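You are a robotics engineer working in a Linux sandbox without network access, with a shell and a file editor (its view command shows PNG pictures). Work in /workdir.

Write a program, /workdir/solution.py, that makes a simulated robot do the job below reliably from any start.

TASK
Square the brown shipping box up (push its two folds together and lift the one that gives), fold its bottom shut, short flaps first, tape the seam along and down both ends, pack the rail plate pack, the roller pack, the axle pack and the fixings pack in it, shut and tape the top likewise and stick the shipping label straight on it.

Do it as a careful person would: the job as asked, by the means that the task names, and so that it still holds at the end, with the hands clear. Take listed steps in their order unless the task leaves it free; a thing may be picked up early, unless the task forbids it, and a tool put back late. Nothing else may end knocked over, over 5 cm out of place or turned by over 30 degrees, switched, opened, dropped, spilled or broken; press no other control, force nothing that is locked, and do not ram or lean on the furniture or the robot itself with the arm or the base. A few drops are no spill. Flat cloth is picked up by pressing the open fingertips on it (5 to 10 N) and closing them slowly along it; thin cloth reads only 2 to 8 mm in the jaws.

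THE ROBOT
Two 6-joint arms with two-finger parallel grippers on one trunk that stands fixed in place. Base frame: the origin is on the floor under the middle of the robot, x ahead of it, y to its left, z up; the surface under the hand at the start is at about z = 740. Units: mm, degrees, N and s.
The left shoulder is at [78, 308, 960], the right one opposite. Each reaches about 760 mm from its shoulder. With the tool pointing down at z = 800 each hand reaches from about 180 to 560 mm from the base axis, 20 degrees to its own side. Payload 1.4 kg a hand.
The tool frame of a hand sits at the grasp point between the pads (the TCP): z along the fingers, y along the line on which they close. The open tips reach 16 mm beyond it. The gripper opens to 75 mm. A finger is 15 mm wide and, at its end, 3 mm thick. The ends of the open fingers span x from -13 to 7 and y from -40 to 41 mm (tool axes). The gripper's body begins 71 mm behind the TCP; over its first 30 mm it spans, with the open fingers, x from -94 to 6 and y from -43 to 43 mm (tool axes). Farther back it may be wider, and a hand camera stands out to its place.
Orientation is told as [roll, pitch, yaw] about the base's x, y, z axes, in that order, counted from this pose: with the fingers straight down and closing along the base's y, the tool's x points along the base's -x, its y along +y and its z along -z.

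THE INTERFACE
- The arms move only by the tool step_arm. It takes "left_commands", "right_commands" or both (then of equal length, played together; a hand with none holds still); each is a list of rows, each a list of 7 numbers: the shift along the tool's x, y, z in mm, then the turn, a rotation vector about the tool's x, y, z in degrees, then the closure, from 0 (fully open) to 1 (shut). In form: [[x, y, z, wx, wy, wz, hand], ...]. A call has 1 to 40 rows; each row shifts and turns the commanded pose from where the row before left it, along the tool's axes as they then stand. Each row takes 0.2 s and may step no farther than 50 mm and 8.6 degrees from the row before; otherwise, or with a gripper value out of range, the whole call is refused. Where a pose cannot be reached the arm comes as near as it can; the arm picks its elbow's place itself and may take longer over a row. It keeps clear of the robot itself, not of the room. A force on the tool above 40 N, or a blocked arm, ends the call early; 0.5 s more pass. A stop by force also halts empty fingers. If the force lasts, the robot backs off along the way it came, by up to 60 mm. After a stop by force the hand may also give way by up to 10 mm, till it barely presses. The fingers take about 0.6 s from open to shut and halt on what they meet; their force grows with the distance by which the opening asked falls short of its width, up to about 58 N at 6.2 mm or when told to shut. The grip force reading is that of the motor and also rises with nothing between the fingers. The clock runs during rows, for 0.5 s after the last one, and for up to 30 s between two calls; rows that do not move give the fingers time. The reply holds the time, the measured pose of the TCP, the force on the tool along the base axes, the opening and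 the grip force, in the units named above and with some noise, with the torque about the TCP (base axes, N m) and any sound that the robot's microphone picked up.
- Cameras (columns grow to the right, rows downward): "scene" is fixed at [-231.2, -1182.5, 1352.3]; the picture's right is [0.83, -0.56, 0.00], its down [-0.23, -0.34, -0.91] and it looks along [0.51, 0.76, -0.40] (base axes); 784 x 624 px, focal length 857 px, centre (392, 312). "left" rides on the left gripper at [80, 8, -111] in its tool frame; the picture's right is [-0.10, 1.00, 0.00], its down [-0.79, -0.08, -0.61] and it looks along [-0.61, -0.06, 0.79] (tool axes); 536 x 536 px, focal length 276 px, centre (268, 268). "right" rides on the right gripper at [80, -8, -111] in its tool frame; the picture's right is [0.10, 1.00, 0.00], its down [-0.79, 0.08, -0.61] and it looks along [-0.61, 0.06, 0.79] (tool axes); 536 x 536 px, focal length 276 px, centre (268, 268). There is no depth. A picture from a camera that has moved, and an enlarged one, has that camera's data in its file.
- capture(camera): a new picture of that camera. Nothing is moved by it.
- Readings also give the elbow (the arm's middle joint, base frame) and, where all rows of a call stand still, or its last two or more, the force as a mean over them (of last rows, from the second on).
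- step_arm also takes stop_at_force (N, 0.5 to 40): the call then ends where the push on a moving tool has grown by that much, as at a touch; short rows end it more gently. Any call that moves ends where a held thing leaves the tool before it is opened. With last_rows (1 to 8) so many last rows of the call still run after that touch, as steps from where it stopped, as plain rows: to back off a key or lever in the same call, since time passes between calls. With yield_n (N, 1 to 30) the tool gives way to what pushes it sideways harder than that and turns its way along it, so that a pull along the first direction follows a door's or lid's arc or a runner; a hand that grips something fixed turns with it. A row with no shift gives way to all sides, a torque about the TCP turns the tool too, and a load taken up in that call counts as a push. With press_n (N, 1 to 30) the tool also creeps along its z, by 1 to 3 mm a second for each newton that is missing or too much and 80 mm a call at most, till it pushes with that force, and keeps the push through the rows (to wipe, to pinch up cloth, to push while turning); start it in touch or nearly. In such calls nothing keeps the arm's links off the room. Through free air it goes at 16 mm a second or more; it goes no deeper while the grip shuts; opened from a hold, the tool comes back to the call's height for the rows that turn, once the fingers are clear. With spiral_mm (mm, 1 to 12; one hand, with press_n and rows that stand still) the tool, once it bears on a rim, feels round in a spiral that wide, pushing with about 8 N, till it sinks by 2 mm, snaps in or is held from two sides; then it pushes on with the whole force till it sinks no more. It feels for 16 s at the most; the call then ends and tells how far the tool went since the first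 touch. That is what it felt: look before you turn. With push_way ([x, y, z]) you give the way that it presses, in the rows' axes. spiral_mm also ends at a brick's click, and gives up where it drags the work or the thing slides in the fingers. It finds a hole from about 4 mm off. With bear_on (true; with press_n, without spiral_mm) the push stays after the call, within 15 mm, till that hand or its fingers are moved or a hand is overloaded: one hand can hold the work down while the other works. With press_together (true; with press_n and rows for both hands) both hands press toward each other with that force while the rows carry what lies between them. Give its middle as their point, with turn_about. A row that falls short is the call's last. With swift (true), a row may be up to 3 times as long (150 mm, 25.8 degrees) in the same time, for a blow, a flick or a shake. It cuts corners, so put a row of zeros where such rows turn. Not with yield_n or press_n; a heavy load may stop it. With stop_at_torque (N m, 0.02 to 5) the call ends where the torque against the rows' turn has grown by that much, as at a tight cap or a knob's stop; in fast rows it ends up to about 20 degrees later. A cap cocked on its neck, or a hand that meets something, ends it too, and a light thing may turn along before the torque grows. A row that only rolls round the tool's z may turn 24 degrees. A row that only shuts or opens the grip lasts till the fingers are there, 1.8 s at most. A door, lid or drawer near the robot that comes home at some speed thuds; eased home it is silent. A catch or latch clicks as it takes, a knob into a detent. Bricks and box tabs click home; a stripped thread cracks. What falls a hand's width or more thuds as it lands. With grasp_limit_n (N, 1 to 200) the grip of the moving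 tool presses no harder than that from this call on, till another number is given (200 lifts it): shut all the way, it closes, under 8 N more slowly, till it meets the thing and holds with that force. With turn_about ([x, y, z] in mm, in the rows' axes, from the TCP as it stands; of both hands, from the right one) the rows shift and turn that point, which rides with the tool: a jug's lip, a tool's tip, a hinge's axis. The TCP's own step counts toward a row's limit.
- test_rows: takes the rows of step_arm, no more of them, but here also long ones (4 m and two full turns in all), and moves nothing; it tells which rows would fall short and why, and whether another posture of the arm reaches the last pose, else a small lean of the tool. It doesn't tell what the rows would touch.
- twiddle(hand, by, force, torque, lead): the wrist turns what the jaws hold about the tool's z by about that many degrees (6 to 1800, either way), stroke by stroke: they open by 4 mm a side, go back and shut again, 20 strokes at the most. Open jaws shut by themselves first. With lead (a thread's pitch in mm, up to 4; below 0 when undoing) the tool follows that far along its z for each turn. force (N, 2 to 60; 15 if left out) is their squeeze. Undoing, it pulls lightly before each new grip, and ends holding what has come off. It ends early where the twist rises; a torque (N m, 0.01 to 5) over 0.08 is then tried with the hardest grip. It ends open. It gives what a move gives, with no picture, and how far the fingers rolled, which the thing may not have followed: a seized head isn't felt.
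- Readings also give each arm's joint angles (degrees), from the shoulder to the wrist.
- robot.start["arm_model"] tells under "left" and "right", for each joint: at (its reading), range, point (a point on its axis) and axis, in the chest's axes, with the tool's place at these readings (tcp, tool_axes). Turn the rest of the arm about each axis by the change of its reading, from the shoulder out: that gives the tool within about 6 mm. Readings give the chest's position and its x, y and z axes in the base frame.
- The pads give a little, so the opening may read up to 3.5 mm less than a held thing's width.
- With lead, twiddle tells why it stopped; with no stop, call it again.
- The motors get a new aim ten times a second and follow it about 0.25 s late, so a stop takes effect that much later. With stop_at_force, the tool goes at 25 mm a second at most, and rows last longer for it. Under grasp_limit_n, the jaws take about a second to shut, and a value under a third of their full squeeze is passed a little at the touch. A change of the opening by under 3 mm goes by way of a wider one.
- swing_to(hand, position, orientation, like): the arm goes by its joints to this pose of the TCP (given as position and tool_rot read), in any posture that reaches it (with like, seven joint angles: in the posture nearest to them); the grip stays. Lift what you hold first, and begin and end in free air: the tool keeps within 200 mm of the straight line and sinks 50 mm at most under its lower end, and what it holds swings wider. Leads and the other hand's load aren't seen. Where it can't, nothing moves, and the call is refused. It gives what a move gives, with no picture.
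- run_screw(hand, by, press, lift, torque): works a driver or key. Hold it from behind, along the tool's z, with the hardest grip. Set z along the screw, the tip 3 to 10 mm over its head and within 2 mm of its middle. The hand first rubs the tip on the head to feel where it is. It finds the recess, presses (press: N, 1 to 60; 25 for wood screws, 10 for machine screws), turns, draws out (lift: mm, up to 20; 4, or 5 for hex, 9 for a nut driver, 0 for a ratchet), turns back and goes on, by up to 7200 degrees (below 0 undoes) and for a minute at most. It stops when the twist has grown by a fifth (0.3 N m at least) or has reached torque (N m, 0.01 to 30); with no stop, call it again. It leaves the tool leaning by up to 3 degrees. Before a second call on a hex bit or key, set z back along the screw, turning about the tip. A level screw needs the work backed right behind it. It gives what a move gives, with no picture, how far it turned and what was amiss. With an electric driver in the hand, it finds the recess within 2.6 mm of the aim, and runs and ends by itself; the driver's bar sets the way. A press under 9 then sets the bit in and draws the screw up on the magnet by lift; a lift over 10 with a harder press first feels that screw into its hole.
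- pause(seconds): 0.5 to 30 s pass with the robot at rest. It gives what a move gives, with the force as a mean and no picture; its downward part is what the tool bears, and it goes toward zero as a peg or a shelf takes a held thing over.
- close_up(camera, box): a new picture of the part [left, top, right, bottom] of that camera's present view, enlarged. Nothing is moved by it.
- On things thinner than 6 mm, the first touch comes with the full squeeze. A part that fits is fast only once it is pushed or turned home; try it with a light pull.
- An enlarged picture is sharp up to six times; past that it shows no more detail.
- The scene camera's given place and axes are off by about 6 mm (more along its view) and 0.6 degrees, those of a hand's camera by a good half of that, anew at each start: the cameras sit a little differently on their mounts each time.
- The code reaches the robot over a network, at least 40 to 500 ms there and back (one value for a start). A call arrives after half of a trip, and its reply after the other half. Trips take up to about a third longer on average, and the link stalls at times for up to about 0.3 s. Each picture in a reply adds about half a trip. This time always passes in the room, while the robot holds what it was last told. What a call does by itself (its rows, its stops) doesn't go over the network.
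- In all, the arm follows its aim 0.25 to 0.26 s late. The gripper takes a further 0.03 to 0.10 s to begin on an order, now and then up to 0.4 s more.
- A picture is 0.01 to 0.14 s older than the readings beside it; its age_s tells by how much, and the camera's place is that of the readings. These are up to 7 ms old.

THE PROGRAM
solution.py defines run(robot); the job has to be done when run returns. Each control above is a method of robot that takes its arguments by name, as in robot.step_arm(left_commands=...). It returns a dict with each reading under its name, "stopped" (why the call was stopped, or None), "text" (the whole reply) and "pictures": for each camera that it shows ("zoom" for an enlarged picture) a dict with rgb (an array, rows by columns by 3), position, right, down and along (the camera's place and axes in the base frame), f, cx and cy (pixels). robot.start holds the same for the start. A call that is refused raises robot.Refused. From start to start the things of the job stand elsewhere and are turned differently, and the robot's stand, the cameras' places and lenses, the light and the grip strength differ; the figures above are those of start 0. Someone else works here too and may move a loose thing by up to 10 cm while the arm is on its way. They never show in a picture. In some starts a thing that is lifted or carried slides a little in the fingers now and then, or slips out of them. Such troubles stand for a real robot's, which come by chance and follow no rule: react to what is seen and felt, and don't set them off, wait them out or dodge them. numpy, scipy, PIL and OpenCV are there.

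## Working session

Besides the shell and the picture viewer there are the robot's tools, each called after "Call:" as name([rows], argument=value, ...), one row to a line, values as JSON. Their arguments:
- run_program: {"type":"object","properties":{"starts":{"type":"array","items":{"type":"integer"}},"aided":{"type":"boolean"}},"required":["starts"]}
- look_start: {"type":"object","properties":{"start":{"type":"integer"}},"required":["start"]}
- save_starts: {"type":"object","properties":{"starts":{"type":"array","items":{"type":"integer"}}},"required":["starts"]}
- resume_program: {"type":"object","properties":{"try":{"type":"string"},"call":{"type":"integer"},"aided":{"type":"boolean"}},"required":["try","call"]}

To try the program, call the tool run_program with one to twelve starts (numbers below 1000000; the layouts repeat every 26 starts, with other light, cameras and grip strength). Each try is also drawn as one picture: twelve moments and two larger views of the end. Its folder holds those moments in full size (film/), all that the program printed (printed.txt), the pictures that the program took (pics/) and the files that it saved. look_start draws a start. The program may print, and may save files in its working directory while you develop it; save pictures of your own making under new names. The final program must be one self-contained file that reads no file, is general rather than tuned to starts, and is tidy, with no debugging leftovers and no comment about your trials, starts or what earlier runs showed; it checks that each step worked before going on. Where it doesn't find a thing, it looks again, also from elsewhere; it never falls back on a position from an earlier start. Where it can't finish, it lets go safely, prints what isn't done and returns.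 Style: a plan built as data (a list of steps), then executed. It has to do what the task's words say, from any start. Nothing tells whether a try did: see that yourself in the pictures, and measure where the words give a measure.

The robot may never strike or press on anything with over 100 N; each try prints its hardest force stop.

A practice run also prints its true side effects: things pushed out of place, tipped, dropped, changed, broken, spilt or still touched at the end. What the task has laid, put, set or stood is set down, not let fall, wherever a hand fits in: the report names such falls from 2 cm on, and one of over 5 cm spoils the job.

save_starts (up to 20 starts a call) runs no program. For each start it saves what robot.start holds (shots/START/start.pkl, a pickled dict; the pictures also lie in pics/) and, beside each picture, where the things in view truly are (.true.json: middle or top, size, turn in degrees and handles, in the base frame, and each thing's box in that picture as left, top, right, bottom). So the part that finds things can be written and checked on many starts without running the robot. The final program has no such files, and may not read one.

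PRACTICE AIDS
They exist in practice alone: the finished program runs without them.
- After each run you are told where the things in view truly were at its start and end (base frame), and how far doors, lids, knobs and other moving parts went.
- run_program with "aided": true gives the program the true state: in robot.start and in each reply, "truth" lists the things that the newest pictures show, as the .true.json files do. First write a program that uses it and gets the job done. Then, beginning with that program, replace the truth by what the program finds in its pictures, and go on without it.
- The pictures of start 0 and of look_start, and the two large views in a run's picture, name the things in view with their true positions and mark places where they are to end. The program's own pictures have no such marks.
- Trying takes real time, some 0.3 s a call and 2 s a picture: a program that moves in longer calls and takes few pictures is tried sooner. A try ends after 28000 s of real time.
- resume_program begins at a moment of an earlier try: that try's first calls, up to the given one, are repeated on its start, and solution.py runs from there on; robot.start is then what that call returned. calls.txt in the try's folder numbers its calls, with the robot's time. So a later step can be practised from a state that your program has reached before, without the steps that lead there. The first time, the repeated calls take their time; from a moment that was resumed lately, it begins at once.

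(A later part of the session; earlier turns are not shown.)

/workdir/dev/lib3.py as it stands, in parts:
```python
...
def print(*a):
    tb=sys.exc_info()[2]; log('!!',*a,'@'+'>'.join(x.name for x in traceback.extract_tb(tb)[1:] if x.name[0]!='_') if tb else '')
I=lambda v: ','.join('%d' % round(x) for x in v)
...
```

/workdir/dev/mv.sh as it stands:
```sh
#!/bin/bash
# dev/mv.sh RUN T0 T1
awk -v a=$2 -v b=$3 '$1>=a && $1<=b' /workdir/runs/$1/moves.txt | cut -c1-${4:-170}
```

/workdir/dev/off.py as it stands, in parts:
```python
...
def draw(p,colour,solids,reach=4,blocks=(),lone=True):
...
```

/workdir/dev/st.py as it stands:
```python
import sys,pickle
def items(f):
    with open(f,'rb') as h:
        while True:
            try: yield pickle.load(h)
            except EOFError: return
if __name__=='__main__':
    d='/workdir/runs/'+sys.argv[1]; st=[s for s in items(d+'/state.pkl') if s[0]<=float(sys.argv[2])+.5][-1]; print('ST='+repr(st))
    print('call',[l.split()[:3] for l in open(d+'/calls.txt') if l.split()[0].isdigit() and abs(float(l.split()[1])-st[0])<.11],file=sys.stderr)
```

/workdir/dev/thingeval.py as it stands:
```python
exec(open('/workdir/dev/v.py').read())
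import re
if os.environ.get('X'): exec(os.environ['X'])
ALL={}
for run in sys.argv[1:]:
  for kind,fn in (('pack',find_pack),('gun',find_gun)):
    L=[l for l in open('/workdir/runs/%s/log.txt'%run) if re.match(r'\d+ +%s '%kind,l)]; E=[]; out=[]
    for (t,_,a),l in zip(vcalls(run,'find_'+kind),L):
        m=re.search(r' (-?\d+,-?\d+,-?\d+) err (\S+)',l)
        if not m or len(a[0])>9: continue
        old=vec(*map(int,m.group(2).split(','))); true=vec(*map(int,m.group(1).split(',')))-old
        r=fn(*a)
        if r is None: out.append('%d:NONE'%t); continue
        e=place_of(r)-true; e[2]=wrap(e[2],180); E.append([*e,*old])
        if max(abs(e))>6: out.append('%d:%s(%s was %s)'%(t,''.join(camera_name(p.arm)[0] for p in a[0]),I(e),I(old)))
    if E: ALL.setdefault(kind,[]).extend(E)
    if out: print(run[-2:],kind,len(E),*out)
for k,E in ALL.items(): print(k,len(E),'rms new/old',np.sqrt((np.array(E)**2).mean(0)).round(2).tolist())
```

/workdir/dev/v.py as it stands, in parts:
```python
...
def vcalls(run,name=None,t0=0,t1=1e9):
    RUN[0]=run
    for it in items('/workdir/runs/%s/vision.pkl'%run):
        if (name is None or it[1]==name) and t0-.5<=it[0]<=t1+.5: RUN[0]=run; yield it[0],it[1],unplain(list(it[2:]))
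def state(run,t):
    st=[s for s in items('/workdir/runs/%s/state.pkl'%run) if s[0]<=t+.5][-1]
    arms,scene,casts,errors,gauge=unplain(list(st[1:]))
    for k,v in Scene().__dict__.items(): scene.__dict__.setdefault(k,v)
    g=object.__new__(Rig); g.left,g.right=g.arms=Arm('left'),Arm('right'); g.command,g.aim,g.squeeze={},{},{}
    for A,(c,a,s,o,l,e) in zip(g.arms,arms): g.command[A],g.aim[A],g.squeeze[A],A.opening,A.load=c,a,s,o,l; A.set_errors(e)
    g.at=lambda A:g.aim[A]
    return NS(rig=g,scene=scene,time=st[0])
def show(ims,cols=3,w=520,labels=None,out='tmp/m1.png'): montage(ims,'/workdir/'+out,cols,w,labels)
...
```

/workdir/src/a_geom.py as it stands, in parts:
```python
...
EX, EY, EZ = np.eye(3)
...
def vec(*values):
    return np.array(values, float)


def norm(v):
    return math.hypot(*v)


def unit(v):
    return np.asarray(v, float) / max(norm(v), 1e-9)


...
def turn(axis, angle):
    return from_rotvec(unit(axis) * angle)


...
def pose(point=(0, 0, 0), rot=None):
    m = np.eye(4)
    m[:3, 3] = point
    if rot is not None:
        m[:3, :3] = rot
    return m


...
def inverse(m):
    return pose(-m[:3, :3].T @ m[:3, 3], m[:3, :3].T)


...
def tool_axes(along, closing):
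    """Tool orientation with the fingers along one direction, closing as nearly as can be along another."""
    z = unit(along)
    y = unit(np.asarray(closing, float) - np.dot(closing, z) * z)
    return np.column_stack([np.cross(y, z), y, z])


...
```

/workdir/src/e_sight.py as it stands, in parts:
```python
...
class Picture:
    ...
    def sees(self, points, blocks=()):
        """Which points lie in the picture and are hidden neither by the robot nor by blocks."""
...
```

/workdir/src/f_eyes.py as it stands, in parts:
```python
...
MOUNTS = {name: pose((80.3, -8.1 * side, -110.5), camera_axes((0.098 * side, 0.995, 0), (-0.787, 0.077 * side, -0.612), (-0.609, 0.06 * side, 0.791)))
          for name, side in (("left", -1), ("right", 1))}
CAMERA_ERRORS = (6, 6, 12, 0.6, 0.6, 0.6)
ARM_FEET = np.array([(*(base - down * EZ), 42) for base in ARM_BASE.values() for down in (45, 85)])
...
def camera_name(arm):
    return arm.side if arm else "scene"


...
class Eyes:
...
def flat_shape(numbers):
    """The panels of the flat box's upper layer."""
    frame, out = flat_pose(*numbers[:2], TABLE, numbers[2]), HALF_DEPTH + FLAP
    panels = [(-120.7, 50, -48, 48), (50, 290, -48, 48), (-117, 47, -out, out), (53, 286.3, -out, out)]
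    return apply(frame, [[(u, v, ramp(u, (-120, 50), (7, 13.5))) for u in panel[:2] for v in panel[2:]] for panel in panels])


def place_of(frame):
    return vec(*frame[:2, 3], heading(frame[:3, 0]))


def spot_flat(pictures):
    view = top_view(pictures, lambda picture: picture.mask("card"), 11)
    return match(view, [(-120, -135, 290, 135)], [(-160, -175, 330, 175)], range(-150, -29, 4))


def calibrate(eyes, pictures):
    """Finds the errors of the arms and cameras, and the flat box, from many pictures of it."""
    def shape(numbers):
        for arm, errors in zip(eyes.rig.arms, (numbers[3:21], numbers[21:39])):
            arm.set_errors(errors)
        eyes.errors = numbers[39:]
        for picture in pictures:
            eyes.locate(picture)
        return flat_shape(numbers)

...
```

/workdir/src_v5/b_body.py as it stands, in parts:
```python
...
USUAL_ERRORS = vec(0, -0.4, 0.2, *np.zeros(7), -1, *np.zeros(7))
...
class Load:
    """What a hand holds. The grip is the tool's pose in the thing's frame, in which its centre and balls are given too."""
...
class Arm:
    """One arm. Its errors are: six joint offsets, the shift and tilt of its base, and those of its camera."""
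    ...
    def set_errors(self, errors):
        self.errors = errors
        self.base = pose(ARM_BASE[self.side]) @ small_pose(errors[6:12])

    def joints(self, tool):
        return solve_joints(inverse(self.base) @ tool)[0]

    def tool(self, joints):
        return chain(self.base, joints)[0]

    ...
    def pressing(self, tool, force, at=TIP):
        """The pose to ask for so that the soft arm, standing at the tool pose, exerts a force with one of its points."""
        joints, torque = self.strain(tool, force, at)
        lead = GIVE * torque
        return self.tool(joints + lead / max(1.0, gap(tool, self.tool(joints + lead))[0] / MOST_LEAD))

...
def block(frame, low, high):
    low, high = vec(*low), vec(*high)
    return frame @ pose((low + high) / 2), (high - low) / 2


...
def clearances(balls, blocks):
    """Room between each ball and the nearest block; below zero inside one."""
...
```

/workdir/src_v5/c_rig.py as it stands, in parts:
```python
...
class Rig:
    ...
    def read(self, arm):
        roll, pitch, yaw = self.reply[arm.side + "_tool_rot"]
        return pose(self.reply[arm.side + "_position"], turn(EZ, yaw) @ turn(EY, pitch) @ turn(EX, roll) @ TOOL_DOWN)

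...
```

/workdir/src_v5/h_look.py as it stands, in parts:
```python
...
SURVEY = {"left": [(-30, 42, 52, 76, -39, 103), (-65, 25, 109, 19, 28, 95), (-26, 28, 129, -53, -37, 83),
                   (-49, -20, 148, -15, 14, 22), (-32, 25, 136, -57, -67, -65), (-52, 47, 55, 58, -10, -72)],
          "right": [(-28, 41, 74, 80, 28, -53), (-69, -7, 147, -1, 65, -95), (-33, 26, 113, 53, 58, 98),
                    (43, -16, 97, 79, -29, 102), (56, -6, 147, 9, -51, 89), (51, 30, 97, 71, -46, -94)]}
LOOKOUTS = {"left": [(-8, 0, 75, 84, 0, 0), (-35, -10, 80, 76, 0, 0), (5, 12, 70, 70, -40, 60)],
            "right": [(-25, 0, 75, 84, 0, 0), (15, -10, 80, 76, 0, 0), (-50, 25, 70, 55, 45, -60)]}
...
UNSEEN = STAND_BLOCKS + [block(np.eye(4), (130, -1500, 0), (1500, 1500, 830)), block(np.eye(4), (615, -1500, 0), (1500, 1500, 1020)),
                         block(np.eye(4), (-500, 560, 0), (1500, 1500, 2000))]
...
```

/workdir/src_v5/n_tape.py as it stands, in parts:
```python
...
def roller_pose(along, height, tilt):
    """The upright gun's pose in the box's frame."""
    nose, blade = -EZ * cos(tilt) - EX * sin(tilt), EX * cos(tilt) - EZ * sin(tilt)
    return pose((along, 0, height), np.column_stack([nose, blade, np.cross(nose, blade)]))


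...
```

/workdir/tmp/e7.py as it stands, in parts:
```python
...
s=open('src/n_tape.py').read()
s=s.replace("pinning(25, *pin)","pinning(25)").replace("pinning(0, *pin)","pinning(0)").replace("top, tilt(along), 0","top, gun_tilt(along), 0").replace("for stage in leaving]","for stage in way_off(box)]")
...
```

```bash
cd /workdir && cat tmp/te.txt; cat > dev/cover.py <<'E'
exec(open('/workdir/dev/v.py').read())
L,R=Arm('left'),Arm('right')
def fake(arm,joints,other=None):
    arm.opening=0; tool=arm.tool(vec(*joints)); cam=tool@MOUNTS[arm.side]; o=R if arm is L else L
    p=object.__new__(Picture); p.camera=cam; p.focal=276; p.centre=vec(268,268); p.size=vec(536,536)
    p.balls=np.vstack([ARM_FEET,arm.shape(tool)[0],o.shape(o.tool(vec(*(other or LOOKOUTS[o.side][0]))))[0]]); return p
xs=np.arange(180,801,60); ys=np.arange(480,-781,-60)
P=np.array([(x,y,760) for x in xs for y in ys],float)
def cover(ps): 
    c=sum(p.sees(P)&(np.linalg.norm(P-p.camera[:3,3],axis=1)<700) for p in ps).reshape(len(xs),len(ys))
    for x,r in zip(xs[::-1],c[::-1]): print(x,''.join('%2d'%v if v else ' .' for v in r))
E
python3 - <<'E'
exec(open('/workdir/dev/cover.py').read())
print('y from 480 to -780'); cover([fake(a,j) for a in (L,R) for j in SURVEY[a.side]+LOOKOUTS[a.side][:1]])
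cover([fake(a,j) for a in (L,R) for j in LOOKOUTS[a.side]])
E
```

```text
y from 480 to -780
780  . . 1 1 1 . 1 1 2 3 4 4 3 3 5 4 3 2 1 1 . .
720  1 1 1 1 2 1 3 4 3 4 5 6 9 9 7 7 7 3 1 . . .
660  1 1 1 1 2 3 3 4 5 5 81010101210 9 6 3 1 . .
600  1 1 1 1 1 3 3 4 4 9111010121312 9 6 4 3 1 .
540  1 1 1 1 1 2 3 5 51012121112131312 7 5 3 1 1
480  1 1 1 1 1 2 5 5 71113131312131312 9 4 4 1 1
420  1 1 1 1 1 2 4 5 8111314121212121110 5 3 1 1
360  . . . 1 1 2 3 6 81010111111121212 7 5 2 1 1
300  . . . . . 1 2 6 5 5 7 8 8 9 9 8 9 6 4 2 1 1
240  . . . . . 1 2 3 4 4 6 6 7 5 5 5 5 4 3 2 1 .
180  . . . . . 1 1 2 2 3 3 2 3 3 2 3 3 3 2 1 . .
780  . . 1 1 1 . 1 1 1 1 . . 1 1 1 1 1 1 1 1 1 1
720  1 1 2 2 2 2 3 2 1 2 2 3 3 3 3 3 3 1 1 1 1 .
660  1 1 1 2 2 2 3 3 4 4 3 3 3 3 3 3 3 3 2 2 . .
600  1 1 1 2 2 2 3 4 4 4 6 4 3 3 3 3 3 3 1 1 1 .
540  1 1 1 1 2 2 3 4 4 4 5 4 3 3 3 3 3 1 1 1 1 1
480  1 1 1 1 1 3 3 4 4 4 4 5 3 2 2 1 1 1 1 1 1 1
420  1 1 1 1 2 2 3 4 4 4 4 4 2 1 1 1 1 1 1 1 1 1
360  . . . 1 1 1 2 3 4 3 3 2 1 1 1 1 1 1 1 1 1 1
300  . . . . . . . 1 2 2 2 2 1 1 . . 1 1 1 1 1 1
240  . . . . . . . . . . 1 2 1 1 . . . . . 1 1 .
180  . . . . . . . . . . . 1 . . . . . . . . . .
```

```bash
cd /workdir && cat tmp/te.txt; python3 - <<'E'
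exec(open('/workdir/dev/cover.py').read())
HIGH=UNSEEN+[block(np.eye(4),(200,-330,0),(600,150,1015))]
def aim(arm,eye,target):
    out=[]
    for r in range(0,360,15):
        z=unit(vec(*target)-eye); cam=pose(eye,turn(z,r)@tool_axes(z,EY)); tool=cam@inverse(MOUNTS[arm.side]); b,sp=arm.shape(tool,75)
        out.append((round(min(sp*2,clearances(b,HIGH).min())),arm.joints(tool).round().astype(int).tolist(),I(tool[:3,3])))
    print(arm.side,eye,target,*sorted(out)[::-1][:3],sep='\n  ')
aim(L,(310,250,1170),(310,220,740))
aim(R,(320,-220,1220),(320,-150,740))
aim(R,(470,-560,1130),(440,-220,800))
E
```

```text
left
  (310, 250, 1170)
  (310, 220, 740)
  (22, [19, -8, 117, 77, -41, -90], '311,237,1034')
  (14, [18, -20, 125, 67, -40, -111], '312,237,1034')
  (4, [18, 2, 108, 86, -39, -72], '310,237,1034')
right
  (320, -220, 1220)
  (320, -150, 740)
  (30, [45, -15, 107, 73, -30, -101], '323,-202,1084')
  (18, [-10, -10, 109, 79, 46, 102], '321,-197,1085')
  (9, [46, -5, 97, 83, -31, -83], '323,-203,1084')
right
  (470, -560, 1130)
  (440, -220, 800)
  (-15, [-44, 39, 72, 95, 64, 114], '465,-461,1036')
  (-22, [-24, 27, 61, 85, 15, -129], '463,-464,1032')
  (-27, [-21, 40, 39, 102, 9, -116], '462,-465,1032')
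```

```bash
cd /workdir && cat tmp/te.txt; pgrep -fa thingeval; cat > dev/caleval.py <<'E'
exec(open('/workdir/dev/v.py').read())
def survey_data(run):
    t,_,(pics,)=next(vcalls(run,'calibrate')); job=state(run,t+60); eyes=object.__new__(Eyes); eyes.rig=job.rig; eyes.errors=np.zeros(6)
    eyes.casts={camera_name(p.arm):p.cast.copy() if hasattr(p,'cast') else None for p in pics}
    for p in pics:
        eyes.casts[camera_name(p.arm)]=np.median((p.raw/np.maximum(p.rgb,1e-3))[p.raw.min(axis=2)>20],axis=0)
        if p.arm: p.arm=getattr(job.rig,p.arm.side)
    for a in job.rig.arms: a.set_errors(USUAL_ERRORS); a.load=Load()
    job.eyes=eyes; return job,pics
E
python3 - <<'E'
exec(open('/workdir/dev/caleval.py').read())
job,pics=survey_data('060_start30'); ims=[]
F0=spot_flat(pics); ims.append(draw(pics[0],'card',flat_shape(place_of(job.scene.box.base)),30,(),False))
F=calibrate(job.eyes,pics); print(job.eyes.errors/CAMERA_ERRORS, pics[0].given[:3,3])
ims.append(draw(pics[0],'card',flat_shape(place_of(F)),4,(),False))
show([im[150:520,200:700] for im in ims],2,700)
E
```

```text
[-0.6  2.4 -2.6  1.   1.2 -1. ] [ -36.2  940.1 1117.4]
```

View /workdir/tmp/m1.png

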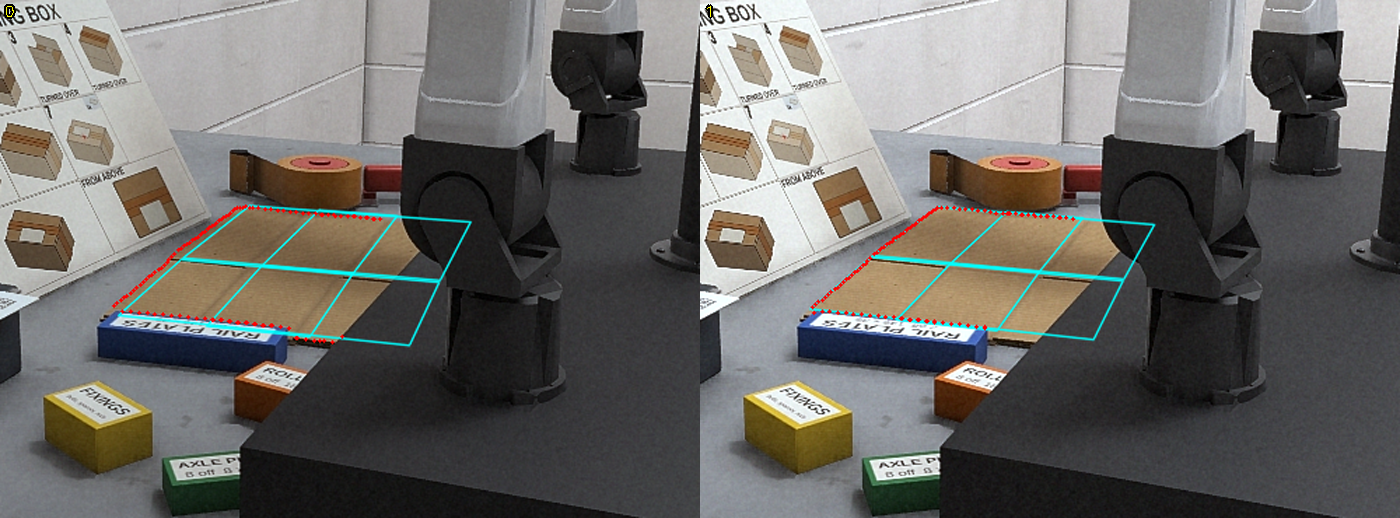

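```bash
cd /workdir
cat tmp/te.txt; cat dev/strokes.py; python3 dev/strokes.py 060 -8 _ | cut -c1-330
```

```text
# compact print of tape strokes: python3 dev/strokes.py RUNGLOB FROM TO (indices in the stroke)
import sys,glob,re
a,b=(int(x) if x!='_' else None for x in sys.argv[2:4])
for d in sorted(glob.glob('/workdir/runs/%s*'%sys.argv[1])):
    S=[]
    for l in open(d+'/moves.txt'):
        if '== tape_seam' in l: S.append([])
        m=re.match(r'(\d+) roll R (\S+) F(\S+)',l)
        if m: S[-1].append((m.group(1),m.group(2)+('*' if 'rip' in l else '')+('S' if 'snap' in l else '')))
        elif S and S[-1] and 'snap' in l: S[-1][-1]=(S[-1][-1][0],S[-1][-1][1]+' S')
    for s in S:
        if s: print(d[-3:],s[0][0],' '.join(x[1] for x in s[a:b]))
t36 397 -68,-3,196* -103,-2,196* -125,-1,196* -145,2,182 -139,2,183 -135,1,185* -135,-2,163* -134,-1,140* S
t36 825 -69,-5,113* -102,-1,113* -143,2,97* -149,2,98 -141,3,99 -128,-6,109* -127,2,109 -128,7,106
t36 940 -71,-5,112* -104,-1,113* -145,1,95* -149,2,98 -141,1,99 -127,-5,109* -127,2,108 -128,7,106
t36 1055 -70,-5,112* -104,0,113* -144,2,95* -151,3,100 -141,0,99 -126,-6,110* -81,-22,113* -58,-22,109 S
t36 1171 -69,-3,112* -104,-1,113* -141,2,96* -149,2,98 -141,3,99 -127,-5,110* -127,0,108 -128,9,106
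t40 450 -70,-6,195* -101,-3,195* -122,-2,195* -140,2,186 -141,5,184 -132,0,189* -131,3,188 -135,-2,136* S
t52 430 -70,-4,198* -103,-3,198* -121,-1,198* -143,1,186 -139,2,182 -122,-7,186* -122,-6,166* -122,-3,142*
t52 852 -69,-4,115* -102,-3,115* -123,0,115* -144,1,100 -139,3,98 -134,-1,97* -134,-1,78* -134,-1,54* S
t53 407 -69,-3,196* -101,-1,197* -124,0,196* -143,0,182 -140,4,181* -133,-1,180 -133,-3,160* -133,-1,138*
t53 896 -69,-3,113* -104,-1,113* -128,0,113* -146,0,98 -141,3,97 -137,0,96* -137,-2,77* -137,-1,55* S
t53 1004 -66,-4,113* -101,-2,113* -142,3,98* -147,1,97 -138,1,98 -126,-5,107* -126,0,106 -127,7,104
t53 1118 104,5,125* 99,5,125 79,6,125* 48,5,125* 7,0,124* -34,-2,122* -70,-5,120 -80,-6,118
t53 1208 -71,-2,112* -104,-3,113* -142,0,93* -148,1,95 -139,0,97 -134,-5,95* -134,-2,77* -134,-2,53* S
```

```bash
cd /workdir && dev/mv.sh 060_start36 818 872 140 | cut -c1-140; python3 - <<'E'
exec(open('dev/v.py').read())
job=state('060_start36',860); s=job.scene; box=s.box; L,R=job.rig.arms; gun=inverse(R.load.grip); F=box.frame
for tilt in (-54,-45,-35):
  tool=F@roller_pose(-135.5,box.top-10,tilt)@R.load.grip
  print(tilt,R.joints(tool),[ (inverse(F)@R.pressing(tool,F[:3,:3]@f,gun[:3,3])@gun)[:3,3]-(-135.5,0,box.top-10) for f in np.eye(3)])
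E
```

```text
823 travel R 178,0,70 F0,0,-3 
823   in_hand  gun -4,0,-1 0,0,0
823   box 2 T3 384,-144,-55 s-1 90,90,90,90 err -2,0,-1 q0.77/0.5 W89 b89/89/90/90 t90/90/90/90
825 roll R 147,0,56 F2,1,-4 | b?/89/90/90
826 roll R 141,-1,56 F0,1,-5 
828 roll R 121,-4,55 F5,-1,-2  heard: rip
829 roll R 122,-2,73 F6,-1,-5  heard: rip
830 roll R 122,-2,97 F6,0,-5  heard: rip
832 roll R 66,-12,120 F0,-1,-4  heard: rip
834 roll R 105,7,115 F2,1,3 
836 roll R 92,3,115 F1,0,2 
837 roll R 60,-2,116 F1,0,2  heard: rip
839 roll R 28,-1,115 F2,0,2  heard: rip
840 roll_tape L -72,0,131 F0,1,0 
843 travel L -83,73,136 F-1,0,1 
845 roll_tape L -87,73,107 F0,1,11 
847 roll R -9,-5,112 F1,-1,2  heard: rip
850 roll R -38,-6,111 F0,1,2  heard: rip
852 roll R -69,-5,113 F0,0,2  heard: rip, rip
855 roll R -102,-1,113 F2,0,1  heard: rip
856 roll R -143,2,97 F3,-2,-3  heard: rip
858 roll R -149,2,98 F2,0,-3 
858 roll R -141,3,99 F-1,0,-4 
860 roll R -128,-6,109 F-6,1,-2 L -89,73,106 F1,0,13  heard: rip
861 roll R -127,2,109 F-7,-2,4 L -88,73,106 F3,-1,12 
863 roll R -128,7,106 F-7,-1,10 L -88,73,106 F2,-1,11 
866 roll_tape R -189,-1,144 F0,0,-6 L -87,73,107 F0,0,12 
867 roll_tape L -84,71,133 F2,1,-1 
-54 [ 88.4  13.9 133.9 -43.7 -60.8 -41.8] [array([11.4, -5.5,  2.9]), array([-5.4,  4.6, -0. ]), array([ 2.6, -0.1,  4.5])]
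-45 [ 84.8   4.5 136.9 -36.9 -56.2 -33.1] [array([12.9, -5.7,  1.9]), array([-5.6,  4.5,  1.1]), array([1.6, 1. , 4.2])]
-35 [ 79.6  -5.5 140.1 -30.4 -49.5 -24.3] [array([14. , -5.8,  0.3]), array([-5.6,  5. ,  2.8]), array([0. , 2.7, 4.5])]
```

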